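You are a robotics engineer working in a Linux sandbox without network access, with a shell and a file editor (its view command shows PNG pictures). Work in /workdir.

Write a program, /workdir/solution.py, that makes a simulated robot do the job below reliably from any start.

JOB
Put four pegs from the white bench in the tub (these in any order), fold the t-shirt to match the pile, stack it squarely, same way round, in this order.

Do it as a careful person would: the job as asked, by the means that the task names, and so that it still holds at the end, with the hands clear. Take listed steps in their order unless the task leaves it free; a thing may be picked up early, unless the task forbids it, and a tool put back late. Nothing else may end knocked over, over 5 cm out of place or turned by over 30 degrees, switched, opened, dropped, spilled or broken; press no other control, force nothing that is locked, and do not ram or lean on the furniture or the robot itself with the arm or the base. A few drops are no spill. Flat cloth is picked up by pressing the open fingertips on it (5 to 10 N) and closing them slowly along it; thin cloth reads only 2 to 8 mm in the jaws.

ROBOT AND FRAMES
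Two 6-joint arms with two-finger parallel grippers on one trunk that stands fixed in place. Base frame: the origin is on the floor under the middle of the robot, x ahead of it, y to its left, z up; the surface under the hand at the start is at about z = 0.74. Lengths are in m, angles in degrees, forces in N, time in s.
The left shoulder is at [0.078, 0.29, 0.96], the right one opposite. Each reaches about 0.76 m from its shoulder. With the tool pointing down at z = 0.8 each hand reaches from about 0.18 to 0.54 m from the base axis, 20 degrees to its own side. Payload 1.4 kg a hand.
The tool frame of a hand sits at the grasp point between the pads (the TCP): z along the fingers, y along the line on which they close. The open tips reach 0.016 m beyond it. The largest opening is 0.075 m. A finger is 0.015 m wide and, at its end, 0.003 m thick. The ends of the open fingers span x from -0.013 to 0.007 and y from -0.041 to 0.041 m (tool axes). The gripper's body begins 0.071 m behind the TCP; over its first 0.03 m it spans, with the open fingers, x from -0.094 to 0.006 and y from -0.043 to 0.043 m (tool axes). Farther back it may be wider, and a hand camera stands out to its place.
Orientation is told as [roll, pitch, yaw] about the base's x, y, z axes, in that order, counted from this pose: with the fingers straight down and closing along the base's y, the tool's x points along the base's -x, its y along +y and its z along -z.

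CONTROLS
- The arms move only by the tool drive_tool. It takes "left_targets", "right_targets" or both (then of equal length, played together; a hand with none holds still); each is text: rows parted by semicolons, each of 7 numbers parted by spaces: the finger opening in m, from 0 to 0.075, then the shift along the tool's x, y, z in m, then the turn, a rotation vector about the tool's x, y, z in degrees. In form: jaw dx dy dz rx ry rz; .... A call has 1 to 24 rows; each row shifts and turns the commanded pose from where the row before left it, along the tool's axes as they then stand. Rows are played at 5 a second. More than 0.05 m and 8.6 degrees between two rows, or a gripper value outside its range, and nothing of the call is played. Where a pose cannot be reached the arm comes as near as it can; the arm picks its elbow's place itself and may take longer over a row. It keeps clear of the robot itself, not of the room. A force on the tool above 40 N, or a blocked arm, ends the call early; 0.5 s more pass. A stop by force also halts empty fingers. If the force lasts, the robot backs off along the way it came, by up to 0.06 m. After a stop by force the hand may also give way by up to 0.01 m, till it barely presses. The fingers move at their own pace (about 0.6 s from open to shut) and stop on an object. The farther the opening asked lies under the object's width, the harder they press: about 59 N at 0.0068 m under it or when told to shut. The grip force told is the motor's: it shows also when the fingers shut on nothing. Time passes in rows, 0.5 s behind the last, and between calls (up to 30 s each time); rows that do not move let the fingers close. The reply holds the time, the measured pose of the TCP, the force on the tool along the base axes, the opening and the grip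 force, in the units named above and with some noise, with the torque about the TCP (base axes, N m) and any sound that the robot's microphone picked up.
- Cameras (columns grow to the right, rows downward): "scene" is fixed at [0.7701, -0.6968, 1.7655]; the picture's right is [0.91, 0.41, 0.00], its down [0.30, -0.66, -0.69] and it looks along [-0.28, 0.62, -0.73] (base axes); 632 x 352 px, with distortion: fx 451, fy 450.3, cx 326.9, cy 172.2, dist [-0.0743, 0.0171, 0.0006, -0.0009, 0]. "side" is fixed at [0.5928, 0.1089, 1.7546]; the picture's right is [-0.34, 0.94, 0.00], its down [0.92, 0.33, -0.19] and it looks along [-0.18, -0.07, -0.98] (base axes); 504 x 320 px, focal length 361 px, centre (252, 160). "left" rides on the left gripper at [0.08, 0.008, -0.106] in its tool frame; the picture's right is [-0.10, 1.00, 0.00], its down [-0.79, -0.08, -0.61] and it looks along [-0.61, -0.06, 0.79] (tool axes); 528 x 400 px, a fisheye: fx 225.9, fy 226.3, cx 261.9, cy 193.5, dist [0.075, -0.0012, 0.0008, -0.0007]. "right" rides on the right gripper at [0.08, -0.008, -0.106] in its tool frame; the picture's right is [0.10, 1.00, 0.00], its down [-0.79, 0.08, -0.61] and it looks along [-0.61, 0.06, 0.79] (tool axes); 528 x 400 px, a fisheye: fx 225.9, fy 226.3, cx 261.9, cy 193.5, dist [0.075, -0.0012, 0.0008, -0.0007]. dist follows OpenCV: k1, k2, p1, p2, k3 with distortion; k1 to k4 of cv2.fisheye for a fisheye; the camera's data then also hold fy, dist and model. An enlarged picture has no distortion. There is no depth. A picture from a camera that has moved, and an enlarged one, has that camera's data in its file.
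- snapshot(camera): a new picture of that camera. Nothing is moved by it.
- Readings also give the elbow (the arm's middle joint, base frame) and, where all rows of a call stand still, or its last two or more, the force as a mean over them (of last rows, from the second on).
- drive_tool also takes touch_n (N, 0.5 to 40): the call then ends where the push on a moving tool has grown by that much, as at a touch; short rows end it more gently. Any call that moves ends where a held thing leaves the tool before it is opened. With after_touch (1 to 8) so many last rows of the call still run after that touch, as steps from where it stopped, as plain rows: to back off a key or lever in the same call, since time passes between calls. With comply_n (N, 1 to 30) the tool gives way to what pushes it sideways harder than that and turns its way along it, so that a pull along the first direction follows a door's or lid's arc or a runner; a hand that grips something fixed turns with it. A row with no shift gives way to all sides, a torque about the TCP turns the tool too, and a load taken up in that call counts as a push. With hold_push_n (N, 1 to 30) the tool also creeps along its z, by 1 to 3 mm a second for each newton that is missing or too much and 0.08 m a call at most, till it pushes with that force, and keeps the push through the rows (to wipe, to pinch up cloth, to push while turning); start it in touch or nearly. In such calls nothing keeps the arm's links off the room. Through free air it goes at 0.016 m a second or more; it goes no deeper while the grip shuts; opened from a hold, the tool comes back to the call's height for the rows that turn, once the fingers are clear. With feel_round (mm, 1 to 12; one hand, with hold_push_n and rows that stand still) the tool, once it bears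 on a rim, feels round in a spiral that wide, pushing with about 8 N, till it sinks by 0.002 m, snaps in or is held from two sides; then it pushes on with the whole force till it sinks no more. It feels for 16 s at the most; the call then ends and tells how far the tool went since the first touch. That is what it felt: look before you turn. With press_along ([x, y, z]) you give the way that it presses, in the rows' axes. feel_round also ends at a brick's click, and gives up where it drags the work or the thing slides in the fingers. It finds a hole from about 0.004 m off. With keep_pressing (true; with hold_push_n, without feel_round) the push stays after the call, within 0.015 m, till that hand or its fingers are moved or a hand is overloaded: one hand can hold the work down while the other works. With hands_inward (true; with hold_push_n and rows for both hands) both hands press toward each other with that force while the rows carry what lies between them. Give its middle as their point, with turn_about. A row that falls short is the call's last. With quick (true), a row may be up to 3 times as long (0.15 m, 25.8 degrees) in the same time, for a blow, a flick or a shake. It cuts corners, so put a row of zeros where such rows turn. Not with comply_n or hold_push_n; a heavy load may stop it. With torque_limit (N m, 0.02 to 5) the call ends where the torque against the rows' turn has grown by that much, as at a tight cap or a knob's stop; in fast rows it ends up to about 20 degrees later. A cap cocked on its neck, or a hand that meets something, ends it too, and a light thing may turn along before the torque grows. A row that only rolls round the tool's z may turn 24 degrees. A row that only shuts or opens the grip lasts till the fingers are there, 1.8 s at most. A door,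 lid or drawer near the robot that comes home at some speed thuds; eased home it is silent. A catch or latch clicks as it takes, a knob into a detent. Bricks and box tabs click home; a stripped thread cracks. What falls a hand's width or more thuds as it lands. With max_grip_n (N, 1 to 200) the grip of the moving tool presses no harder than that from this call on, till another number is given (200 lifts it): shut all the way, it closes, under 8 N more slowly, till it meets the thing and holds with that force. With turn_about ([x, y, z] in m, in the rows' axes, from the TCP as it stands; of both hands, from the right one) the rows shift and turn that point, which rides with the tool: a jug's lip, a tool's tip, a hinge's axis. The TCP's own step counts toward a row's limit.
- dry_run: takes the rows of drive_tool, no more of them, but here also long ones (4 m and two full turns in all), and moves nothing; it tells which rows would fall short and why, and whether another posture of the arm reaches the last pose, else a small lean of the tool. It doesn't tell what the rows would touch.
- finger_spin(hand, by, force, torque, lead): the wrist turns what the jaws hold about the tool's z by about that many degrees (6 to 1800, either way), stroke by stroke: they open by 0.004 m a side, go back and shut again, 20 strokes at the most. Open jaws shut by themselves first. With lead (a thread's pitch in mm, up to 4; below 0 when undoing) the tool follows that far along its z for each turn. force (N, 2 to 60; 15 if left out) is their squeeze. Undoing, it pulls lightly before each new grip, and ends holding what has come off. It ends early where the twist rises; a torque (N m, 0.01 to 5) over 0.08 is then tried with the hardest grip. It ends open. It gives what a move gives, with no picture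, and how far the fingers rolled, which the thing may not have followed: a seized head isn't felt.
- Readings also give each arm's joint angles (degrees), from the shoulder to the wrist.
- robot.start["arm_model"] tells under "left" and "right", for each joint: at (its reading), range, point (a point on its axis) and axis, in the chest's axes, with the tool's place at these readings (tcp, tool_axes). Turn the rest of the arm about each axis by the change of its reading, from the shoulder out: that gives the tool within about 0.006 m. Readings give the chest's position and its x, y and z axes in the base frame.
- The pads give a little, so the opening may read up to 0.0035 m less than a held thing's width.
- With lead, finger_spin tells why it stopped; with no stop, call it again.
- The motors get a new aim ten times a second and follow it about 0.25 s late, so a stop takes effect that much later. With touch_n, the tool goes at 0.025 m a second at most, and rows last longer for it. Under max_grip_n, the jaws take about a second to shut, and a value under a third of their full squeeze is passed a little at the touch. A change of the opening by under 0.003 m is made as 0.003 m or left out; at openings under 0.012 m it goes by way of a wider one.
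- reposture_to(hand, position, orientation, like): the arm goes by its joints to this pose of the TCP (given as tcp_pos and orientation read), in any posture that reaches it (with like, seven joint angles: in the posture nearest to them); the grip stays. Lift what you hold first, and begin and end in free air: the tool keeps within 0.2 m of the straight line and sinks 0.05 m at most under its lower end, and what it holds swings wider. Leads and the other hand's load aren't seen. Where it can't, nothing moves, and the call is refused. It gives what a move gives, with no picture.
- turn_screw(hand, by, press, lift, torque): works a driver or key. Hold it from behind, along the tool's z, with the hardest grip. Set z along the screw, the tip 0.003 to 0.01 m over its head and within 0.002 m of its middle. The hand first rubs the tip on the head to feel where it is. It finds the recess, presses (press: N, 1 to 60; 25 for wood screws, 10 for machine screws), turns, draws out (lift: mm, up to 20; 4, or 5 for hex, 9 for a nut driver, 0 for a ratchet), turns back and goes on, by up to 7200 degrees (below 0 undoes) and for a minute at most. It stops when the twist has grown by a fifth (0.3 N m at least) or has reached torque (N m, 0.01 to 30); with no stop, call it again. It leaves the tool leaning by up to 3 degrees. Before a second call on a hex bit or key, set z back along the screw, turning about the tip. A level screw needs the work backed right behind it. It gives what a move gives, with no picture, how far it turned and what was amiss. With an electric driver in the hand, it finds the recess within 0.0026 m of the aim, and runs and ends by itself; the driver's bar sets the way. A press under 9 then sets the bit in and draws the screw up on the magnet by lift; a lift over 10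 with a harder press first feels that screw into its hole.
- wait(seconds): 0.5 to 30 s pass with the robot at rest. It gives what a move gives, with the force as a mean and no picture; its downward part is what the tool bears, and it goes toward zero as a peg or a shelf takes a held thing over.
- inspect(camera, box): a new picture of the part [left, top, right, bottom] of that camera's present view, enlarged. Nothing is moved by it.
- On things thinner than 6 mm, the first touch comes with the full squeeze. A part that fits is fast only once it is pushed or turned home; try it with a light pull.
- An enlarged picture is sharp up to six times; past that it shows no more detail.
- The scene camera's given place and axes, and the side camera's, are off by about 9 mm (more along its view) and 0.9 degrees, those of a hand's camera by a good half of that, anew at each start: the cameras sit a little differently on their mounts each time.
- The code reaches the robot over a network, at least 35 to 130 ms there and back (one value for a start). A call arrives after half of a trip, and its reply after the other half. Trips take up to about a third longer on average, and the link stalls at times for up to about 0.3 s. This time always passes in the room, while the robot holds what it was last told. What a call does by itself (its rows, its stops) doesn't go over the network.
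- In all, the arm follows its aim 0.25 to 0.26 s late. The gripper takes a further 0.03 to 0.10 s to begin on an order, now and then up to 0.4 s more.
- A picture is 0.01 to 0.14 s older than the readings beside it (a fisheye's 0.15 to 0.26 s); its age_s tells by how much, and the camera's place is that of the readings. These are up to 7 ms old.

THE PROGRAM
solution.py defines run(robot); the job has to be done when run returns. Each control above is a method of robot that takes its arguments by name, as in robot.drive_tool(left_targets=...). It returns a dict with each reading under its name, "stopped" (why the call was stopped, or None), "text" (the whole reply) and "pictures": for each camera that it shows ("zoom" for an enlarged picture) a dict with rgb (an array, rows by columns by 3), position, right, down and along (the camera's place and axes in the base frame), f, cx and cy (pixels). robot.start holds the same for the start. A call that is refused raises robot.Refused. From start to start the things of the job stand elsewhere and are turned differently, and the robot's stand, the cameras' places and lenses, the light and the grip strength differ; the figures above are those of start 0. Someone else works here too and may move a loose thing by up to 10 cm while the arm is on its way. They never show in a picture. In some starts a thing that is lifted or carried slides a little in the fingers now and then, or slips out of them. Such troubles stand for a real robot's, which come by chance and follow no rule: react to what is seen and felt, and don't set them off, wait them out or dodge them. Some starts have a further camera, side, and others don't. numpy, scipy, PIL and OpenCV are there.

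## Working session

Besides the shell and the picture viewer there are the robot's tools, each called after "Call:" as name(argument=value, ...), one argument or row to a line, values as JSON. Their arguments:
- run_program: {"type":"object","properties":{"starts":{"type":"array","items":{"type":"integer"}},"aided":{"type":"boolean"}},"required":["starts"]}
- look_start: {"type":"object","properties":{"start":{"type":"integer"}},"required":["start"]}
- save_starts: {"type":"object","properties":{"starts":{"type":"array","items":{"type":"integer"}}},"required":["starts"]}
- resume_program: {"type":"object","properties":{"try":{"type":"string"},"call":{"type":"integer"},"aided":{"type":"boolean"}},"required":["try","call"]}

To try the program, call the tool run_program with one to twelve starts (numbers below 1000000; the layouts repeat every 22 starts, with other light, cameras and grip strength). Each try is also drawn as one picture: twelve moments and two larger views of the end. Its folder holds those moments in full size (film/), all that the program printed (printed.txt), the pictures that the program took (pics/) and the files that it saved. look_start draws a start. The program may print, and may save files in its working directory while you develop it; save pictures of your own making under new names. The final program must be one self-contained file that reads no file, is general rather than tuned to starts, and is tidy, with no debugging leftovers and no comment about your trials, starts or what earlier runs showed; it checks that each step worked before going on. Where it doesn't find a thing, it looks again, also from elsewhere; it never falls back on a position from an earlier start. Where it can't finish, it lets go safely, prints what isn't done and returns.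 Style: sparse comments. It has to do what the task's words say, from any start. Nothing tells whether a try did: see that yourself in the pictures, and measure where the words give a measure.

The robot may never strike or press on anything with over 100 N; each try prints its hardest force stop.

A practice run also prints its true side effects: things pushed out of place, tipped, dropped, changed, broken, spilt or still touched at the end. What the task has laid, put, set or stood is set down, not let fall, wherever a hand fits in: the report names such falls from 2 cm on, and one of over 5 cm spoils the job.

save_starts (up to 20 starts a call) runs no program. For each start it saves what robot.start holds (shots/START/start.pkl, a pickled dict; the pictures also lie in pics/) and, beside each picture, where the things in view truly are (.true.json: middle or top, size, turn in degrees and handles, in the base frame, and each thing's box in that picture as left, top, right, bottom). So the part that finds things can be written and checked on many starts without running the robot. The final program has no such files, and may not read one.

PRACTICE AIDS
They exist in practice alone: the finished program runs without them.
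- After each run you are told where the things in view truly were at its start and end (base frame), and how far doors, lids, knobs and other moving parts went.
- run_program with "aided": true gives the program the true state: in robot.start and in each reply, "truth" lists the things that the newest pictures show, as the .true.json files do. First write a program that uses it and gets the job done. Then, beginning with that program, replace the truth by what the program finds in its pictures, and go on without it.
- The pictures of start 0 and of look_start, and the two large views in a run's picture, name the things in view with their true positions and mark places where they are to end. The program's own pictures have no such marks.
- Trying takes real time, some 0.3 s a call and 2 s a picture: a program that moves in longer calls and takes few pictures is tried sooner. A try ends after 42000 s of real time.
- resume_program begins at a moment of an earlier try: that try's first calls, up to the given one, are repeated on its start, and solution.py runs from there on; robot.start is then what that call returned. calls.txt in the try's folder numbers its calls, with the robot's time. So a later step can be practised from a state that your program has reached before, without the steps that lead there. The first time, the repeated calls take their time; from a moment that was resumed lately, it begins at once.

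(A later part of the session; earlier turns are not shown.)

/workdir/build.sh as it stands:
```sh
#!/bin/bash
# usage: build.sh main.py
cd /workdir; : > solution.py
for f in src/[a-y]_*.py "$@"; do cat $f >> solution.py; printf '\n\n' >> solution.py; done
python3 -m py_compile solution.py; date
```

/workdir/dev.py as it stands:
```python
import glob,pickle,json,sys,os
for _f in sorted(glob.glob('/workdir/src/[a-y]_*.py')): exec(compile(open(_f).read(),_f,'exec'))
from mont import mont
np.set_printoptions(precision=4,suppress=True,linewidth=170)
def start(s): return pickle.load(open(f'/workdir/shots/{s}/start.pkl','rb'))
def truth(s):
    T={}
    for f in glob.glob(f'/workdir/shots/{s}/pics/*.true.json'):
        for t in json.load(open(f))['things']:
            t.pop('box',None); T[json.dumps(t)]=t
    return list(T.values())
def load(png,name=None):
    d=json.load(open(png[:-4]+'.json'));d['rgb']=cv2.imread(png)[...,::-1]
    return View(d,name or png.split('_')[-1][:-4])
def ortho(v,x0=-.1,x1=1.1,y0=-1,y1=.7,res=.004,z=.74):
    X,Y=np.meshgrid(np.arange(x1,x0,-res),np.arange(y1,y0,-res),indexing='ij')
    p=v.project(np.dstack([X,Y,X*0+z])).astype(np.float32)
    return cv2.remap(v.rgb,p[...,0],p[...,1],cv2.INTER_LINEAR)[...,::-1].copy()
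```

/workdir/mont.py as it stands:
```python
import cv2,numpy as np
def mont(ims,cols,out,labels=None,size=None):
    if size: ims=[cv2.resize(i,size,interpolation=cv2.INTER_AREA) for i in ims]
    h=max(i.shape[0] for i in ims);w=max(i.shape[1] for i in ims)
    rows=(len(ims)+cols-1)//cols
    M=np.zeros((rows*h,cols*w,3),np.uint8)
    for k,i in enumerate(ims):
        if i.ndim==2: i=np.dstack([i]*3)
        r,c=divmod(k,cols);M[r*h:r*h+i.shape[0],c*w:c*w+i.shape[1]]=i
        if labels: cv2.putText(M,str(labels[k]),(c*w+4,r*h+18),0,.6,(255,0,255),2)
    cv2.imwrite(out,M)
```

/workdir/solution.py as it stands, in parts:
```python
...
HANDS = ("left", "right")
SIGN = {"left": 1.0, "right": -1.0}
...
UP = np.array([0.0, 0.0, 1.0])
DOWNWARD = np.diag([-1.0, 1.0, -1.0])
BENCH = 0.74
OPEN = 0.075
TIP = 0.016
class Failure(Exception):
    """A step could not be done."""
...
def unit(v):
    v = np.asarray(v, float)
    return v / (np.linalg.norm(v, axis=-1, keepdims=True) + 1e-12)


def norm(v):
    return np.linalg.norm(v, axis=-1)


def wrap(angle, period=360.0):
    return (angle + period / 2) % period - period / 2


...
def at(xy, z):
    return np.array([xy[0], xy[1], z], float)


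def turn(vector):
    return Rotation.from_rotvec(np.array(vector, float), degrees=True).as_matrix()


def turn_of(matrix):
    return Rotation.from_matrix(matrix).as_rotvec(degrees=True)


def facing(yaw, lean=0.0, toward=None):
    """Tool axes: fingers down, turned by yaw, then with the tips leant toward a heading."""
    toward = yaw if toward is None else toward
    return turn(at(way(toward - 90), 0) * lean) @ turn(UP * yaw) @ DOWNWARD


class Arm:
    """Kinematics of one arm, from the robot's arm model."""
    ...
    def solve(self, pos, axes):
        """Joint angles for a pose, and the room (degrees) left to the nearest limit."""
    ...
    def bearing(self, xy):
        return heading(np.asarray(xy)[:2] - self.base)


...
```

Call:
run_program(
  starts=[0,22,44,66],
  aided=true,
)

```text
start 0: the program ran to its end; ended at 25 s after 23 calls; force stops 0; side effects: none; picture: runs/005_start0/film.png
truly, at the start (base frame, m): peg middle [0.587, 0.206, 0.748], turned 98.0 degrees; peg tub top [0.368, 0.313, 0.744], turned 165.0 degrees; peg middle [0.347, -0.192, 0.748], turned -151.0 degrees; peg middle [0.732, 0.043, 0.748], turned -71.0 degrees; peg middle [0.485, 0.067, 0.748], turned -86.0 degrees; teal t-shirt middle [0.564, -0.202, 0.77], its own corners (two of the hem, then the upper outer ends) [[0.483, -0.195, 0.742], [0.557, -0.232, 0.745], [0.566, -0.288, 0.741], [0.494, -0.123, 0.741]], the middle of its top edge [0.665, -0.209, 0.749], 18% lying open; tub middle [0.368, 0.313, 0.765], turned 165.0 degrees
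truly, at the end (base frame, m): peg middle [0.587, 0.206, 0.748], turned 98.0 degrees; peg tub top [0.368, 0.313, 0.744], turned 165.0 degrees; peg middle [0.347, -0.192, 0.748], turned -151.0 degrees; peg middle [0.732, 0.043, 0.748], turned -71.0 degrees; peg middle [0.485, 0.067, 0.748], turned -86.0 degrees; teal t-shirt middle [0.564, -0.202, 0.77], its own corners (two of the hem, then the upper outer ends) [[0.483, -0.195, 0.742], [0.557, -0.232, 0.745], [0.566, -0.288, 0.741], [0.494, -0.123, 0.741]], the middle of its top edge [0.665, -0.209, 0.749], 18% lying open; tub middle [0.368, 0.313, 0.765], turned 165.0 degrees
t_gripper_width: 0.075
right_grasp_force: 0.1
right_joint angles: [35.8, 62.2, 0.0, 60.6, 57.4, 89.9, 35.7]
right_elbow: [0.2649, -0.1519, 1.0829]
right joints allow a turn about the tool's z of: [80.0, -160.0]
chest position: [-0.0, 0.0001, 0.96]
chest axes: [[1.0, 0.0, 0.0], [0.0, 1.0, 0.0], [0.0, 0.0, 1.0]]
stopped in row 7 (right hand): the force on the tool changed by as much as was asked; the commanded pose now lies on the row's line, as far along as the tool got
zero 2.3 19.4 [0.4142, -0.0119, 0.7612] [0.0, 0.1, 0.1] [-0.4, -0.3, 0.5] 0.075 None []
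push 3.8 20.9 [0.4145, -0.0115, 0.7583] [0.1, 0.1, 0.1] [0.0, 0.4, 4.1] 0.0749 None []
time_s: 20.9
left_tcp_pos: [0.3002, 0.1453, 1.0055]
left_orientation: [-0.5, 0.0, -0.1]
left_contact_force: [0.1, -0.6, -0.2]
left_mean force: [0.2, 0.12, 0.17]
left_wrist_torque: [0.01, -0.02, -0.02]
left_gripper_width: 0.075
left_grasp_force: 0.1
left_joint angles: [28.3, 11.3, 0.0, 86.4, 82.1, 89.6, 28.3]
left_elbow: [0.1229, 0.266, 1.2189]
right_tcp_pos: [0.4145, -0.0115, 0.7583]
right_orientation: [0.1, 0.1, 0.1]
right_contact_force: [0.0, 0.4, 4.1]
right_mean force: [0.7, -0.58, 3.79]
right_wrist_torque: [0.12, 0.01, 0.0]
right_gripper_width: 0.0749
right_grasp_force: 0.0
right_joint angles: [35.9, 62.5, 0.0, 60.7, 56.9, 89.9, 35.8]
right_elbow: [0.2661, -0.151, 1.0819]
right joints allow a turn about the tool's z of: [80.0, -160.0]
chest position: [-0.0001, 0.0001, 0.96]
chest axes: [[1.0, 0.0, 0.0001], [0.0, 1.0, 0.0], [-0.0001, 0.0, 1.0]]
up .1 2.7 21.9 [0.4148, -0.0111, 0.8439] [-0.1, 0.3, 0.1] [-1.3, -1.1, -0.4] 0.075 None []
rep 5.3 23.6 [0.3986, -0.2999, 1.3025] [1.2, -80.4, -1.3] [0.4, 0.7, 0.8] 0.075 None []
time_s: 23.6
left_tcp_pos: [0.3002, 0.1452, 1.0055]
left_orientation: [-0.5, 0.0, -0.1]
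left_contact_force: [0.7, -0.9, 0.4]
left_wrist_torque: [-0.01, 0.02, 0.03]
left_gripper_width: 0.075
left_grasp_force: 0.0
left_joint angles: [28.3, 11.3, 0.0, 86.4, 82.1, 89.6, 28.3]
left_elbow: [0.1229, 0.266, 1.2189]
right_tcp_pos: [0.3986, -0.2999, 1.3025]
right_orientation: [1.2, -80.4, -1.3]
right_contact_force: [0.4, 0.7, 0.8]
right_wrist_torque: [0.04, -0.02, -0.05]
right_gripper_width: 0.075
right_grasp_force: 0.1
right_joint angles: [0.0, -19.9, 0.0, 78.9, 40.6, 90.1, 0.2]
right_elbow: [-0.0099, -0.3, 1.2079]
chest position: [-0.0, 0.0001, 0.96]
chest axes: [[1.0, -0.0001, 0.0], [0.0001, 1.0, 0.0], [0.0, 0.0, 1.0]]
zero 2.5 24.6 [0.3986, -0.2998, 1.3025] [1.3, -80.4, -1.4] [-0.9, 0.6, 0.1] 0.075 None []

start 22: the program ran to its end; ended at 25 s after 23 calls; force stops 0; side effects: none; picture: runs/005_start22/film.png
truly, at the start (base frame, m): peg middle [0.587, 0.206, 0.748], turned 98.0 degrees; peg tub top [0.368, 0.313, 0.744], turned 165.0 degrees; peg middle [0.347, -0.192, 0.748], turned -151.0 degrees; peg middle [0.732, 0.043, 0.748], turned -71.0 degrees; peg middle [0.485, 0.067, 0.748], turned -86.0 degrees; teal t-shirt middle [0.564, -0.202, 0.77], its own corners (two of the hem, then the upper outer ends) [[0.483, -0.195, 0.742], [0.557, -0.232, 0.745], [0.566, -0.288, 0.741], [0.494, -0.123, 0.741]], the middle of its top edge [0.665, -0.209, 0.749], 18% lying open; tub middle [0.368, 0.313, 0.765], turned 165.0 degrees
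truly, at the end (base frame, m): peg middle [0.587, 0.206, 0.748], turned 98.0 degrees; peg tub top [0.368, 0.313, 0.744], turned 165.0 degrees; peg middle [0.347, -0.192, 0.748], turned -151.0 degrees; peg middle [0.732, 0.043, 0.748], turned -71.0 degrees; peg middle [0.485, 0.067, 0.748], turned -86.0 degrees; teal t-shirt middle [0.564, -0.202, 0.77], its own corners (two of the hem, then the upper outer ends) [[0.483, -0.195, 0.742], [0.557, -0.232, 0.745], [0.566, -0.288, 0.741], [0.494, -0.123, 0.741]], the middle of its top edge [0.665, -0.209, 0.749], 18% lying open; tub middle [0.368, 0.313, 0.765], turned 165.0 degrees
 0.075
right_grasp_force: 0.0
right_joint angles: [35.3, 61.8, 0.0, 61.6, 57.2, 89.7, 34.9]
right_elbow: [0.2659, -0.1541, 1.0851]
right joints allow a turn about the tool's z of: [80.0, -160.0]
chest position: [-0.0001, 0.0002, 0.9599]
chest axes: [[1.0, 0.0, 0.0], [0.0, 1.0, 0.0], [0.0, 0.0, 1.0]]
stopped in row 9 (right hand): the force on the tool changed by as much as was asked; the commanded pose now lies on the row's line, as far along as the tool got
zero 2.7 19.9 [0.4144, -0.0179, 0.7592] [0.0, 0.5, 0.4] [0.3, 0.2, 0.4] 0.075 None []
push 4.0 21.3 [0.4144, -0.0176, 0.7584] [0.0, 0.4, 0.4] [0.3, -0.7, 3.6] 0.0748 None []
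time_s: 21.3
left_tcp_pos: [0.3091, 0.1319, 0.9797]
left_orientation: [0.7, -0.2, 0.6]
left_contact_force: [0.6, 0.7, 0.4]
left_mean force: [0.23, 0.33, -0.16]
left_wrist_torque: [0.0, -0.02, -0.01]
left_gripper_width: 0.075
left_grasp_force: 0.0
left_joint angles: [30.1, 14.5, 0.0, 88.2, 77.5, 90.7, 30.7]
left_elbow: [0.135, 0.2569, 1.216]
right_tcp_pos: [0.4144, -0.0176, 0.7584]
right_orientation: [0.0, 0.4, 0.4]
right_contact_force: [0.3, -0.7, 3.6]
right_mean force: [0.42, -0.41, 4.08]
right_wrist_torque: [0.14, -0.02, 0.04]
right_gripper_width: 0.0748
right_grasp_force: 0.1
right_joint angles: [35.3, 61.9, 0.0, 61.8, 56.6, 89.7, 34.9]
right_elbow: [0.266, -0.154, 1.084]
right joints allow a turn about the tool's z of: [80.0, -160.0]
chest position: [-0.0002, 0.0002, 0.9599]
chest axes: [[1.0, 0.0, 0.0001], [0.0, 1.0, 0.0], [-0.0001, 0.0, 1.0]]
up .1 2.5 22.3 [0.4145, -0.0187, 0.8462] [0.1, 0.4, 0.3] [2.8, 1.5, -0.4] 0.075 None []
rep 5.6 24.0 [0.4008, -0.2996, 1.3015] [0.5, -80.1, -0.4] [0.0, 1.0, -2.1] 0.075 None []
time_s: 24.0
left_tcp_pos: [0.3091, 0.1318, 0.9797]
left_orientation: [0.7, -0.2, 0.6]
left_contact_force: [-0.8, 0.0, 1.1]
left_wrist_torque: [0.01, 0.01, 0.02]
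left_gripper_width: 0.075
left_grasp_force: 0.2
left_joint angles: [30.1, 14.5, 0.0, 88.2, 77.5, 90.7, 30.7]
left_elbow: [0.135, 0.2569, 1.216]
right_tcp_pos: [0.4008, -0.2996, 1.3015]
right_orientation: [0.5, -80.1, -0.4]
right_contact_force: [0.0, 1.0, -2.1]
right_wrist_torque: [0.04, -0.08, -0.01]
right_gripper_width: 0.075
right_grasp_force: 0.0
right_joint angles: [0.0, -19.5, 0.0, 78.6, 40.7, 89.9, 0.1]
right_elbow: [-0.008, -0.3002, 1.2089]
chest position: [-0.0001, 0.0002, 0.9599]
chest axes: [[1.0, -0.0001, -0.0001], [0.0001, 1.0, 0.0], [0.0001, 0.0, 1.0]]
zero 2.7 25.0 [0.4009, -0.2999, 1.2995] [0.7, -79.9, -0.7] [-0.1, -0.6, 1.3] 0.075 None []

start 44: the program ran to its end; ended at 24 s after 23 calls; force stops 0; side effects: none; picture: runs/005_start44/film.png
truly, at the start (base frame, m): peg middle [0.587, 0.206, 0.748], turned 98.0 degrees; peg tub top [0.368, 0.313, 0.744], turned 165.0 degrees; peg middle [0.347, -0.192, 0.748], turned -151.0 degrees; peg middle [0.732, 0.042, 0.748], turned -71.0 degrees; peg middle [0.486, 0.067, 0.748], turned -86.0 degrees; teal t-shirt middle [0.564, -0.202, 0.77], its own corners (two of the hem, then the upper outer ends) [[0.483, -0.195, 0.742], [0.557, -0.232, 0.745], [0.566, -0.288, 0.741], [0.494, -0.123, 0.741]], the middle of its top edge [0.665, -0.209, 0.749], 18% lying open; tub middle [0.368, 0.313, 0.765], turned 165.0 degrees
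truly, at the end (base frame, m): peg middle [0.587, 0.206, 0.748], turned 98.0 degrees; peg tub top [0.368, 0.313, 0.744], turned 165.0 degrees; peg middle [0.347, -0.192, 0.748], turned -151.0 degrees; peg middle [0.732, 0.042, 0.748], turned -71.0 degrees; peg middle [0.486, 0.067, 0.748], turned -86.0 degrees; teal t-shirt middle [0.564, -0.202, 0.77], its own corners (two of the hem, then the upper outer ends) [[0.483, -0.195, 0.742], [0.557, -0.232, 0.745], [0.566, -0.288, 0.741], [0.494, -0.123, 0.741]], the middle of its top edge [0.665, -0.209, 0.749], 18% lying open; tub middle [0.368, 0.313, 0.765], turned 165.0 degrees
ipper_width: 0.075
right_grasp_force: 0.1
right_joint angles: [35.0, 59.3, 0.0, 66.7, 54.0, 89.9, 34.8]
right_elbow: [0.262, -0.1581, 1.0952]
right joints allow a turn about the tool's z of: [80.0, -160.0]
chest position: [0.0001, 0.0001, 0.9599]
chest axes: [[1.0, 0.0, 0.0], [0.0, 1.0, 0.0], [0.0, 0.0, 1.0]]
stopped in row 7 (right hand): the force on the tool changed by as much as was asked; the commanded pose now lies on the row's line, as far along as the tool got
zero 2.8 19.0 [0.4081, -0.0256, 0.7589] [0.0, 0.4, 0.2] [-2.7, -1.5, 0.7] 0.075 None []
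push 3.7 20.4 [0.4081, -0.0252, 0.7581] [0.0, 0.4, 0.3] [-1.9, -2.8, 4.5] 0.075 None []
time_s: 20.4
left_tcp_pos: [0.3057, 0.1362, 0.9798]
left_orientation: [-0.3, -0.2, -0.1]
left_contact_force: [1.5, 0.1, -0.5]
left_mean force: [-0.04, 0.17, 0.14]
left_wrist_torque: [-0.03, 0.01, -0.01]
left_gripper_width: 0.075
left_grasp_force: 0.0
left_joint angles: [29.4, 12.9, 0.0, 90.2, 76.5, 89.8, 29.3]
left_elbow: [0.1289, 0.261, 1.2168]
right_tcp_pos: [0.4081, -0.0252, 0.7581]
right_orientation: [0.0, 0.4, 0.3]
right_contact_force: [-1.9, -2.8, 4.5]
right_mean force: [-2.21, -2.26, 3.54]
right_wrist_torque: [0.12, 0.0, 0.0]
right_gripper_width: 0.075
right_grasp_force: 0.1
right_joint angles: [35.0, 59.4, 0.0, 66.8, 54.1, 89.7, 34.7]
right_elbow: [0.263, -0.1582, 1.094]
right joints allow a turn about the tool's z of: [80.0, -160.0]
chest position: [-0.0, 0.0001, 0.9599]
chest axes: [[1.0, 0.0, 0.0001], [0.0, 1.0, 0.0], [-0.0001, 0.0, 1.0]]
up .1 2.6 21.4 [0.4093, -0.0245, 0.8504] [0.0, 0.4, 0.3] [3.0, 2.0, 0.0] 0.075 None []
rep 5.3 23.0 [0.3989, -0.2987, 1.3023] [1.6, -80.6, -1.3] [0.8, 0.2, 1.9] 0.075 None []
time_s: 23.0
left_tcp_pos: [0.3057, 0.1363, 0.9798]
left_orientation: [-0.3, -0.2, 0.0]
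left_contact_force: [0.4, 0.5, 0.3]
left_wrist_torque: [0.02, -0.02, 0.02]
left_gripper_width: 0.075
left_grasp_force: 0.0
left_joint angles: [29.4, 12.9, 0.0, 90.2, 76.5, 89.8, 29.3]
left_elbow: [0.1289, 0.261, 1.2168]
right_tcp_pos: [0.3989, -0.2987, 1.3023]
right_orientation: [1.6, -80.6, -1.3]
right_contact_force: [0.8, 0.2, 1.9]
right_wrist_torque: [0.03, 0.05, -0.01]
right_gripper_width: 0.075
right_grasp_force: 0.1
right_joint angles: [0.0, -20.1, 0.0, 79.2, 40.2, 89.6, 0.2]
right_elbow: [-0.0109, -0.3001, 1.2081]
chest position: [-0.0, 0.0001, 0.9599]
chest axes: [[1.0, -0.0001, 0.0], [0.0001, 1.0, 0.0], [0.0, 0.0, 1.0]]
zero 2.5 24.0 [0.4005, -0.3, 1.2987] [1.5, -80.0, -1.5] [-1.0, -0.1, -1.6] 0.075 None []

start 66: the program ran to its end; ended at 23 s after 23 calls; force stops 0; side effects: none; picture: runs/005_start66/film.png
truly, at the start (base frame, m): peg middle [0.587, 0.206, 0.748], turned 98.0 degrees; peg tub top [0.368, 0.313, 0.744], turned 165.0 degrees; peg middle [0.347, -0.192, 0.748], turned -151.0 degrees; peg middle [0.732, 0.042, 0.748], turned -71.0 degrees; peg middle [0.486, 0.067, 0.748], turned -86.0 degrees; teal t-shirt middle [0.564, -0.202, 0.77], its own corners (two of the hem, then the upper outer ends) [[0.483, -0.195, 0.742], [0.557, -0.232, 0.745], [0.566, -0.288, 0.741], [0.494, -0.123, 0.741]], the middle of its top edge [0.665, -0.209, 0.749], 18% lying open; tub middle [0.368, 0.313, 0.765], turned 165.0 degrees
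truly, at the end (base frame, m): peg middle [0.587, 0.206, 0.748], turned 98.0 degrees; peg tub top [0.368, 0.313, 0.744], turned 165.0 degrees; peg middle [0.347, -0.192, 0.748], turned -151.0 degrees; peg middle [0.732, 0.042, 0.748], turned -71.0 degrees; peg middle [0.486, 0.067, 0.748], turned -86.0 degrees; teal t-shirt middle [0.564, -0.202, 0.77], its own corners (two of the hem, then the upper outer ends) [[0.483, -0.195, 0.742], [0.557, -0.232, 0.745], [0.566, -0.288, 0.741], [0.494, -0.123, 0.741]], the middle of its top edge [0.665, -0.209, 0.749], 18% lying open; tub middle [0.368, 0.313, 0.765], turned 165.0 degrees
ight_gripper_width: 0.075
right_grasp_force: 0.1
right_joint angles: [34.3, 57.1, 0.0, 71.1, 52.2, 89.9, 34.1]
right_elbow: [0.259, -0.1641, 1.103]
right joints allow a turn about the tool's z of: [80.0, -160.0]
chest position: [-0.0, 0.0, 0.96]
chest axes: [[1.0, 0.0, 0.0], [0.0, 1.0, 0.0], [0.0, 0.0, 1.0]]
stopped in row 7 (right hand): the force on the tool changed by as much as was asked; the commanded pose now lies on the row's line, as far along as the tool got
zero 3.3 18.0 [0.4036, -0.0346, 0.7594] [-0.1, 0.3, 0.3] [0.2, -1.1, 0.2] 0.075 None []
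push 3.8 19.3 [0.4051, -0.0336, 0.758] [0.1, 0.1, 0.2] [-1.6, -0.8, 3.9] 0.0749 None []
time_s: 19.3
left_tcp_pos: [0.2484, 0.1112, 1.0283]
left_orientation: [-0.5, 0.1, -0.1]
left_contact_force: [-0.5, -0.1, 0.7]
left_mean force: [-0.29, 0.36, 0.14]
left_wrist_torque: [0.0, 0.01, 0.0]
left_gripper_width: 0.075
left_grasp_force: 0.0
left_joint angles: [38.8, 6.6, 0.0, 86.6, 86.6, 89.5, 38.7]
left_elbow: [0.0991, 0.2681, 1.2219]
right_tcp_pos: [0.4051, -0.0336, 0.758]
right_orientation: [0.1, 0.1, 0.2]
right_contact_force: [-1.6, -0.8, 3.9]
right_mean force: [-1.24, -1.48, 3.55]
right_wrist_torque: [0.09, -0.04, 0.01]
right_gripper_width: 0.0749
right_grasp_force: 0.0
right_joint angles: [34.4, 57.2, 0.0, 71.1, 51.7, 89.9, 34.2]
right_elbow: [0.2599, -0.1629, 1.103]
right joints allow a turn about the tool's z of: [80.0, -160.0]
chest position: [-0.0001, 0.0, 0.96]
chest axes: [[1.0, 0.0, 0.0001], [0.0, 1.0, 0.0], [-0.0001, 0.0, 1.0]]
up .1 2.5 20.3 [0.4053, -0.0351, 0.8465] [0.0, 0.2, 0.1] [1.6, 0.5, -0.6] 0.075 None []
rep 4.1 21.8 [0.3989, -0.2994, 1.3054] [1.6, -81.0, -1.5] [0.7, 1.3, 2.1] 0.075 None []
time_s: 21.8
left_tcp_pos: [0.2483, 0.1111, 1.0283]
left_orientation: [-0.5, 0.1, -0.1]
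left_contact_force: [0.6, -0.1, 0.1]
left_wrist_torque: [-0.01, -0.01, -0.02]
left_gripper_width: 0.075
left_grasp_force: 0.1
left_joint angles: [38.8, 6.6, 0.0, 86.6, 86.6, 89.5, 38.7]
left_elbow: [0.0991, 0.2681, 1.2219]
right_tcp_pos: [0.3989, -0.2994, 1.3054]
right_orientation: [1.6, -81.0, -1.5]
right_contact_force: [0.7, 1.3, 2.1]
right_wrist_torque: [0.02, -0.03, -0.04]
right_gripper_width: 0.075
right_grasp_force: 0.1
right_joint angles: [-0.1, -20.0, 0.0, 78.9, 40.1, 89.7, 0.2]
right_elbow: [-0.0098, -0.3001, 1.2079]
chest position: [-0.0, 0.0, 0.96]
chest axes: [[1.0, -0.0001, 0.0], [0.0001, 1.0, 0.0], [0.0, 0.0, 1.0]]
zero 2.4 22.8 [0.3993, -0.2994, 1.3051] [1.8, -81.0, -1.7] [-0.1, 0.3, -0.6] 0.075 None []
```

```bash
cd /workdir; ls runs; grep -v -E '^(left_|chest|right_(wrist|elbow|grasp|joint))' runs/*_start0/printed.txt -h | tail -55; ls -l --time-style=full-iso runs/*/printed.txt
```

```text
003_start0
005_start0
005_start22
005_start44
005_start66
right_mean force: [-0.03, -0.07, 0.03]
right_gripper_width: 0.075
4.182233095169067 time_s: 4.8
right_tcp_pos: [0.425, -0.1677, 0.978]
right_orientation: [0.0, 0.2, 0.0]
right_contact_force: [-3.2, -1.3, -1.3]
right_gripper_width: 0.075
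right hand out of reach, approached as far as the arm can: row 6 (row 6: joint 4 at its end (1 is at the shoulder); short by 0.007 m and 0.0 degrees)
right joints allow a turn about the tool's z of: [100.0, -140.0]
1.6372339725494385 taken
1.3294305801391602 {'position': array([ 0.3469, -0.1749,  1.0856]), 'right': array([-0.0972,  0.9953, -0.001 ]), 'down': array([0.7886, 0.0777, 0.6099]), 'along': array([ 0.6071,  0.0585, -0.7925]), 'f': 339.7, 'cx': 258.6, 'cy': 415.8, 'age_s': 0.185, 'rgb': (528, 528, 3)}
0.512242317199707 right hand would fall short: row 1 (row 1: joint 4 at its end (1 is at the shoulder); short by 0.397 m and 0.0 degrees; no clear posture reaches the last pose from here)
s 0.0 0.0 [0.3134, -0.1122, 0.979] [0.0, 0.4, 0.1] [0.1, -0.5, 0.5] 0.075 None []
down .1 3.1 1.0 [0.3134, -0.111, 0.8803] [0.2, 0.0, 0.1] [-0.3, -0.5, 1.0] 0.075 None []
zero 2.1 1.8 [0.3124, -0.1113, 0.8798] [0.1, 0.1, 0.1] [-0.5, 0.1, 1.1] 0.075 None []
zero 2.1 2.6 [0.3124, -0.1113, 0.8798] [0.1, 0.1, 0.1] [1.0, -0.1, 0.1] 0.075 None []
+y .1 2.9 3.7 [0.3099, -0.013, 0.8786] [0.2, 0.2, 0.1] [-1.6, -2.8, -0.4] 0.075 None []
+x 2mm 2.3 4.5 [0.312, -0.0121, 0.8792] [0.2, 0.2, 0.1] [-2.1, -0.2, -0.3] 0.075 None []
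+x 2mm 2.3 5.3 [0.3142, -0.0122, 0.8798] [0.2, 0.2, 0.0] [-1.2, -1.7, -0.8] 0.075 None []
+x 2mm 2.8 6.1 [0.3172, -0.0114, 0.8795] [0.2, 0.2, -0.1] [-1.1, -1.6, -1.1] 0.075 None []
+x 2mm 2.5 7.1 [0.3194, -0.0115, 0.8796] [0.2, 0.2, -0.1] [-0.2, 0.2, -0.1] 0.075 None []
+x 2mm 2.1 7.9 [0.3214, -0.0117, 0.8793] [0.2, 0.2, 0.0] [-1.7, -1.3, -0.1] 0.075 None []
+x .09 2.5 8.9 [0.4124, -0.0117, 0.881] [0.1, 0.3, -0.1] [-5.8, -3.3, -0.2] 0.075 None []
-x .1 2.7 9.9 [0.3152, -0.0121, 0.8768] [0.2, 0.2, 0.2] [2.6, 2.7, 0.5] 0.075 None []
+x .1 q 2.8 10.9 [0.415, -0.0121, 0.8801] [0.3, 0.0, -0.3] [-5.3, -3.3, -0.7] 0.075 None []
wait 3.8 12.0 [0.4153, -0.0117, 0.8803] [0.3, -0.1, -0.3] [-0.7, -0.4, 0.3] 0.075 None []
-y .3 q 3.0 13.0 [0.4215, -0.3147, 0.8772] [-0.4, -0.7, -1.2] [-1.4, -0.3, -0.9] 0.075 None []
wait 3.0 14.2 [0.4185, -0.309, 0.8761] [-0.4, -0.1, -0.2] [1.3, 0.4, -0.4] 0.075 None []
+y .3 q 3.2 15.4 [0.4158, -0.0133, 0.8799] [-0.1, 0.1, 0.9] [-5.4, -3.6, -1.6] 0.075 None []
down .1 2.7 16.4 [0.4165, -0.0121, 0.7789] [0.0, 0.1, 0.1] [-1.9, -0.4, 0.1] 0.075 None []
touch 6.1 18.4 [0.4144, -0.0121, 0.7613] [0.0, 0.1, 0.1] [-0.9, -1.0, -0.2] 0.075 stopped in row 7 (right hand): the force on the tool changed by as much as was asked; the commanded pose now lies on the row's line, as far along as the tool got ['stopped in row 7 (right hand)']
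time_s: 18.4
right_tcp_pos: [0.4144, -0.0121, 0.7613]
right_orientation: [0.0, 0.1, 0.1]
right_contact_force: [-0.9, -1.0, -0.2]
right_gripper_width: 0.075
right joints allow a turn about the tool's z of: [80.0, -160.0]
stopped in row 7 (right hand): the force on the tool changed by as much as was asked; the commanded pose now lies on the row's line, as far along as the tool got
zero 2.3 19.4 [0.4142, -0.0119, 0.7612] [0.0, 0.1, 0.1] [-0.4, -0.3, 0.5] 0.075 None []
push 3.8 20.9 [0.4145, -0.0115, 0.7583] [0.1, 0.1, 0.1] [0.0, 0.4, 4.1] 0.0749 None []
time_s: 20.9
right_tcp_pos: [0.4145, -0.0115, 0.7583]
right_orientation: [0.1, 0.1, 0.1]
right_contact_force: [0.0, 0.4, 4.1]
right_mean force: [0.7, -0.58, 3.79]
right_gripper_width: 0.0749
right joints allow a turn about the tool's z of: [80.0, -160.0]
up .1 2.7 21.9 [0.4148, -0.0111, 0.8439] [-0.1, 0.3, 0.1] [-1.3, -1.1, -0.4] 0.075 None []
rep 5.3 23.6 [0.3986, -0.2999, 1.3025] [1.2, -80.4, -1.3] [0.4, 0.7, 0.8] 0.075 None []
time_s: 23.6
right_tcp_pos: [0.3986, -0.2999, 1.3025]
right_orientation: [1.2, -80.4, -1.3]
right_contact_force: [0.4, 0.7, 0.8]
right_gripper_width: 0.075
zero 2.5 24.6 [0.3986, -0.2998, 1.3025] [1.3, -80.4, -1.4] [-0.9, 0.6, 0.1] 0.075 None []
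-rw-r--r-- 1 agent agent 6071 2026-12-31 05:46:02.137217867 +0000 runs/003_start0/printed.txt
-rw-r--r-- 1 agent agent 4856 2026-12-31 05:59:38.924017405 +0000 runs/005_start0/printed.txt
-rw-r--r-- 1 agent agent 4920 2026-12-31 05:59:41.120017510 +0000 runs/005_start22/printed.txt
-rw-r--r-- 1 agent agent 4847 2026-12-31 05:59:37.845446445 +0000 runs/005_start44/printed.txt
-rw-r--r-- 1 agent agent 4839 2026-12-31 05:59:34.096017174 +0000 runs/005_start66/printed.txt
```

```bash
cd /workdir
cat > src/c_body.py <<'E'
# ---------------------------------------------------------------- motion

def blend(a, b, share):
    return a[0] + (b[0] - a[0]) * share, a[1] @ turn(turn_of(a[1].T @ b[1]) * share)


def gap(a, b):
    return norm(b[0] - a[0]), norm(turn_of(a[1].T @ b[1]))


class Body:
    """Drives the arms along poses given in the base frame."""

    def __init__(self, robot):
        self.robot = robot
        self.now = robot.start
        chest = np.array(self.now["chest position"], float)
        self.arm = {h: Arm(h, self.now["arm_model"][h], chest) for h in HANDS}
        self.aim = {h: self.pose(h) for h in HANDS}
        self.jaw = {h: OPEN for h in HANDS}

    def pose(self, hand):
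        angles = self.now[hand + "_orientation"]
        return (np.array(self.now[hand + "_tcp_pos"], float),
                Rotation.from_euler("xyz", angles, degrees=True).as_matrix() @ DOWNWARD)

    def width(self, hand):
        return self.now[hand + "_gripper_width"]

    def force(self, hand):
        return np.array(self.now.get(hand + "_mean force", self.now[hand + "_contact_force"]), float)

    def play(self, paths, **options):
        """Plays rows of (position, axes[, jaw]); tells whether all of them ran."""
        count = max(len(p) for p in paths.values())
        paths = {h: list(p) + [p[-1]] * (count - len(p)) for h, p in paths.items() if len(p)}
        for rows in np.array_split(np.arange(count), -(-count // 24)):
            call, quick = dict(options), False
            for hand, path in paths.items():
                text = []
                for pos, axes, *jaw in (path[i] for i in rows):
                    last_pos, last_axes = self.aim[hand]
                    shift, spin = last_axes.T @ (pos - last_pos), turn_of(last_axes.T @ axes)
                    quick |= bool(norm(shift) > 0.0499 or norm(spin) > 8.55)
                    self.aim[hand] = (np.array(pos), np.array(axes))
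                    self.jaw[hand] = float(np.clip(jaw[0], 0, OPEN)) if jaw else self.jaw[hand]
                    text.append(" ".join("%.5f" % v for v in (self.jaw[hand], *shift, *spin)))
                call[hand + "_targets"] = "; ".join(text)
            if quick:
                call["quick"] = True
            self.now = self.robot.drive_tool(**call)
            if self.now["stopped"] or "out of reach" in self.now["text"]:
                log("STOP", [l for l in self.now["text"].split("\n") if "stopped" in l or "reach" in l])  #DEV
                for hand in paths:
                    self.aim[hand] = self.pose(hand)
                return False
        return True

    def route(self, stations, speed=0.24, spin=42.0, begin=None):
        """Rows through the stations of each hand, kept in step between the hands."""
        last = {h: (begin or self.aim)[h] for h in stations}
        paths = {h: [] for h in stations}
        for i in range(max(len(s) for s in stations.values())):
            goal = {h: s[min(i, len(s) - 1)] for h, s in stations.items()}
            gaps = np.array([gap(last[h], goal[h]) for h in goal])
            count = max(1, int(np.ceil((gaps / [speed, spin]).max() * 5 - 1e-6)))
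            for h in goal:
                paths[h] += [(*blend(last[h], goal[h], (k + 1) / count), *goal[h][2:]) for k in range(count)]
            last = goal
        return paths

    def go(self, stations, speed=0.24, spin=42.0, **options):
        return self.play(self.route(stations, speed, spin), **options)

    def grip(self, jaws, rows=1, **options):
        return self.play({h: [(*self.aim[h], self.jaw[h] + (jaw - self.jaw[h]) * (k + 1) / rows)
                              for k in range(rows)] for h, jaw in jaws.items()}, **options)

    def leaning(self, hand, pos, yaw=None, least=0.0, room=4.0):
        """The pose at pos that leans outward no more than the arm needs."""
        arm = self.arm[hand]
        out = arm.bearing(pos)
        for lean in np.arange(least, 130, 2.0):
            axes = facing(out if yaw is None else yaw, lean, out)
            q, left = arm.solve(pos, axes)
            if left > room and q[2] > 30:
                return np.array(pos, float), axes
        raise Failure("the %s arm cannot reach %s" % (hand, np.round(pos, 2)))
E
cat > exp/devlib.py <<'E'
import time, traceback, pickle, base64, zlib
np.set_printoptions(precision=3,suppress=True,linewidth=200)
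_T0=time.time(); _S={'t':0,'n':0,'truth':None}
def log(*a):
    with open('log.txt','a') as f: print('[%d %.0fs %.0f]'%(_S['n'],_S['t'],time.time()-_T0),*[np.round(x,4) if isinstance(x,float) else x for x in a],file=f)
class Spy:
    def __init__(s,r):
        s.r=r; s.start=dict(r.start); s.Refused=r.Refused; _S['truth']=r.start.get('truth')
        s.start.setdefault('arm_model',ARM_MODEL)
    def __getattr__(s,k):
        def f(**kw):
            _S['n']+=1
            o=getattr(s.r,k)(**kw)
            _S['t']=o.get('time_s',_S['t'])
            if 'truth' in o: _S['truth']=o['truth']
            for l in o['text'].split('\n'):
                if k in('drive_tool','wait','reposture_to') and not l.startswith(('left_','right_','chest','time_s')) and 'allow a turn' not in l: log('  >',l[:150])
            return o
        return f
def things(name): return [t for t in _S['truth'] or [] if t['name']==name]
def shirt():
    t=things('teal t-shirt'); return t[0] if t else None
def logshirt(tag):
    t=shirt()
    log(tag,{k:v for k,v in t.items() if k in('own_corners','neck','lies_open','top_z') or k not in('name','centre','corners')} if t else None)
def shot(robot,*cams):
    for c in cams: robot.snapshot(camera=c)
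E
python3 -c "
import pickle
print('ARM_MODEL=',pickle.load(open('shots/0/start.pkl','rb'))['arm_model'])" >> exp/devlib.py
cat > exp/e2.py <<'E'
def pegs_truth(b):
    tub=things('peg tub')[0]; tp=np.array(tub['top'])
    for p in things('peg'):
        c=np.array(p['centre']); h='left'; arm=b.arm[h]
        out=arm.bearing(c); yaw=out+wrap(p['yaw']-out,180)
        g=b.leaning(h,at(c,.76),yaw)
        g=(g[0]+UP*abs(g[1][2,1])*.02,g[1])
        up=b.leaning(h,at(c,.86),yaw)
        b.go({h:[(*up,.045)]},.4,80); b.go({h:[(*g,.045)]})
        b.grip({h:0}); w=b.width(h)
        t=b.leaning(h,at(tp,.79)); tu=b.leaning(h,at(tp,.87))
        b.go({h:[up,tu,t]},.35,70); log('peg',c,w,b.width(h),np.degrees(np.arccos(-g[1][2,2])))
        b.grip({h:.035}); b.go({h:[tu]})
def path(b,h,pts,n=4,yaw=None):
    out=[];last=b.aim[h][0]
    for p in pts:
        p=np.array(p,float)
        out+=[b.leaning(h,last+(p-last)*(k+1)/n,yaw) for k in range(n)]; last=p
    return out
def pinch(b,h,xy,yaw=None,jaw=.06,z=None):
    g=b.leaning(h,at(xy,.76),yaw); up=b.leaning(h,at(xy,.88),yaw)
    b.go({h:[(*up,jaw)]},.4,80)
    zc=BENCH+.002+TIP*-g[1][2,2]-.012 if z is None else z
    b.go({h:[(at(xy,zc+.03),g[1])]}); b.go({h:[(at(xy,zc),g[1])]*3},.08)
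    log('pressed',b.pose(h)[0],b.force(h),np.degrees(np.arccos(-g[1][2,2])))
    b.grip({h:0},6); log('pinched',b.width(h),b.now[h+'_grasp_force'])
def run(robot):
    robot=Spy(robot); b=Body(robot)
    pegs_truth(b)
    park={h:b.leaning(h,[.25,SIGN[h]*.32,1.1]) for h in HANDS}
    b.go({'left':[(*park['left'],OPEN)]},.4,80)
    c=shirt()['centre']
    pinch(b,'right',c,z=.785)
    b.go({'right':path(b,'right',[[.45,-.1,1.0],[.45,0.1,1.35]])},.3,60); log(b.width('right'),b.force('right'))
    shot(robot,'scene','left','side'); logshirt('hang')
    b.go({'right':path(b,'right',[[.45,-.05,1.0],[.45,-.3,.79]])},.3,60)
    shot(robot,'scene','side'); logshirt('laid')
    oc=np.array(shirt()['own_corners']); k=np.argmax(oc[:,1]); 
    pinch(b,'left',oc[k,:2]+.02*unit(b.aim['right'][0][:2]-oc[k,:2]))
    b.grip({'right':OPEN}); b.go({'right':[b.leaning('right',[.4,-.3,.95]),park['right']]},.4,80)
    b.go({'left':path(b,'left',[[.45,0,1.1],[.42,-0.05,1.45]])},.3,60); log(b.width('left'),b.force('left'))
    shot(robot,'scene','right','side'); logshirt('hang')
    b.go({'left':path(b,'left',[[.45,-.2,1.3],[.45,.05,1.0],[.45,.28,.80]])},.3,60)
    shot(robot,'scene','side'); logshirt('laid')
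    oc=np.array(shirt()['own_corners']); k=np.argmin(oc[:,1]); 
    pinch(b,'right',oc[k,:2]+.02*unit(b.aim['left'][0][:2]-oc[k,:2]))
    b.go({h:path(b,h,[[.45,SIGN[h]*.24,1.15]]) for h in HANDS},.3,60)
    robot.wait(seconds=.5);log([(b.width(h),b.force(h)) for h in HANDS])
    shot(robot,'scene','side'); logshirt('two')
    robot.wait(seconds=.5)
E
./build.sh exp/devlib.py exp/e2.py
```

```text
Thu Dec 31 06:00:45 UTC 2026
```

Call:
run_program(
  starts=[12,15,19],
  aided=true,
)

```text
start 12: the program ran to its end; ended at 100 s after 58 calls; force stops 0; side effects: kid tee is still touched; picture: runs/006_start12/film.png
truly, at the start (base frame, m): peg middle [0.451, 0.417, 0.748], turned 14.0 degrees; peg tub top [0.674, 0.404, 0.744], turned -63.0 degrees; peg middle [0.368, -0.01, 0.748], turned -106.0 degrees; peg middle [0.518, 0.046, 0.748], turned 26.0 degrees; peg middle [0.46, 0.266, 0.748], turned 150.0 degrees; teal t-shirt middle [0.558, -0.203, 0.77], its own corners (two of the hem, then the upper outer ends) [[0.486, -0.237, 0.742], [0.568, -0.232, 0.745], [0.604, -0.276, 0.741], [0.458, -0.17, 0.741]], the middle of its top edge [0.65, -0.158, 0.749], 18% lying open
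truly, at the end (base frame, m): peg middle [0.683, 0.386, 0.751], turned 16.0 degrees; peg tub top [0.674, 0.404, 0.744], turned -63.0 degrees; peg middle [0.684, 0.407, 0.752], turned 21.0 degrees; peg middle [0.679, 0.401, 0.766], turned -173.0 degrees; peg middle [0.36, -0.009, 0.748], turned -100.0 degrees; teal t-shirt middle [0.465, 0.023, 1.087], its own corners (two of the hem, then the upper outer ends) [[0.441, -0.186, 1.123], [0.505, -0.134, 1.084], [0.449, 0.184, 1.135], [0.428, -0.05, 0.892]], the middle of its top edge [0.445, 0.185, 0.976], 20% lying open
solution.py:313: RuntimeWarning: invalid value encountered in arccos
  b.go({h:[up,tu,t]},.35,70); log('peg',c,w,b.width(h),np.degrees(np.arccos(-g[1][2,2])))

start 15: the program ran to its end; ended at 104 s after 58 calls; force stops 0; side effects: kid tee is still touched; peg was let fall 3 cm into its place; peg was let fall 3 cm into its place; picture: runs/006_start15/film.png
truly, at the start (base frame, m): peg middle [0.565, 0.294, 0.748], turned 170.0 degrees; peg tub top [0.761, 0.068, 0.744], turned -17.0 degrees; peg middle [0.361, 0.047, 0.748], turned 40.0 degrees; peg middle [0.551, 0.066, 0.748], turned 102.0 degrees; peg middle [0.455, 0.336, 0.748], turned 171.0 degrees; teal t-shirt middle [0.501, -0.102, 0.77], its own corners (two of the hem, then the upper outer ends) [[0.428, -0.136, 0.742], [0.511, -0.132, 0.745], [0.546, -0.176, 0.741], [0.402, -0.069, 0.741]], the middle of its top edge [0.593, -0.059, 0.749], 18% lying open
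truly, at the end (base frame, m): peg middle [0.794, 0.104, 0.752], turned 164.0 degrees; peg tub top [0.762, 0.068, 0.744], turned -17.0 degrees; peg middle [0.776, 0.037, 0.751], turned 10.0 degrees; peg middle [0.767, 0.095, 0.751], turned 166.0 degrees; peg middle [0.775, 0.066, 0.752], turned 173.0 degrees; teal t-shirt middle [0.449, 0.048, 1.058], its own corners (two of the hem, then the upper outer ends) [[0.451, -0.101, 0.867], [0.471, -0.207, 1.131], [0.48, 0.077, 0.99], [0.411, 0.157, 0.903]], the middle of its top edge [0.43, 0.252, 1.126], 18% lying open

start 19: the program ran to its end; ended at 94 s after 58 calls; force stops 0; side effects: kid tee is still touched; wash peg4 was dropped, not set down; peg was let fall 5 cm into its place; peg was let fall 5 cm into its place; picture: runs/006_start19/film.png
truly, at the start (base frame, m): peg middle [0.611, 0.079, 0.748], turned -13.0 degrees; peg tub top [0.715, 0.204, 0.744], turned -143.0 degrees; peg middle [0.409, 0.047, 0.748], turned 100.0 degrees; peg middle [0.348, 0.377, 0.748], turned -35.0 degrees; peg middle [0.461, 0.39, 0.748], turned 56.0 degrees; teal t-shirt middle [0.431, -0.195, 0.77], its own corners (two of the hem, then the upper outer ends) [[0.352, -0.183, 0.742], [0.423, -0.225, 0.745], [0.429, -0.282, 0.741], [0.367, -0.113, 0.741]], the middle of its top edge [0.532, -0.209, 0.749], 18% lying open
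truly, at the end (base frame, m): peg middle [0.716, 0.192, 0.751], turned -23.0 degrees; peg tub top [0.715, 0.204, 0.744], turned -143.0 degrees; peg middle [0.72, 0.235, 0.752], turned 16.0 degrees; peg middle [0.744, 0.205, 0.752], turned -12.0 degrees; peg middle [0.39, 0.052, 0.748], turned 109.0 degrees; teal t-shirt middle [0.463, 0.092, 1.114], its own corners (two of the hem, then the upper outer ends) [[0.49, 0.01, 0.947], [0.45, -0.192, 1.13], [0.515, 0.129, 1.047], [0.454, 0.169, 1.039]], the middle of its top edge [0.484, 0.226, 1.067], 17% lying open
```

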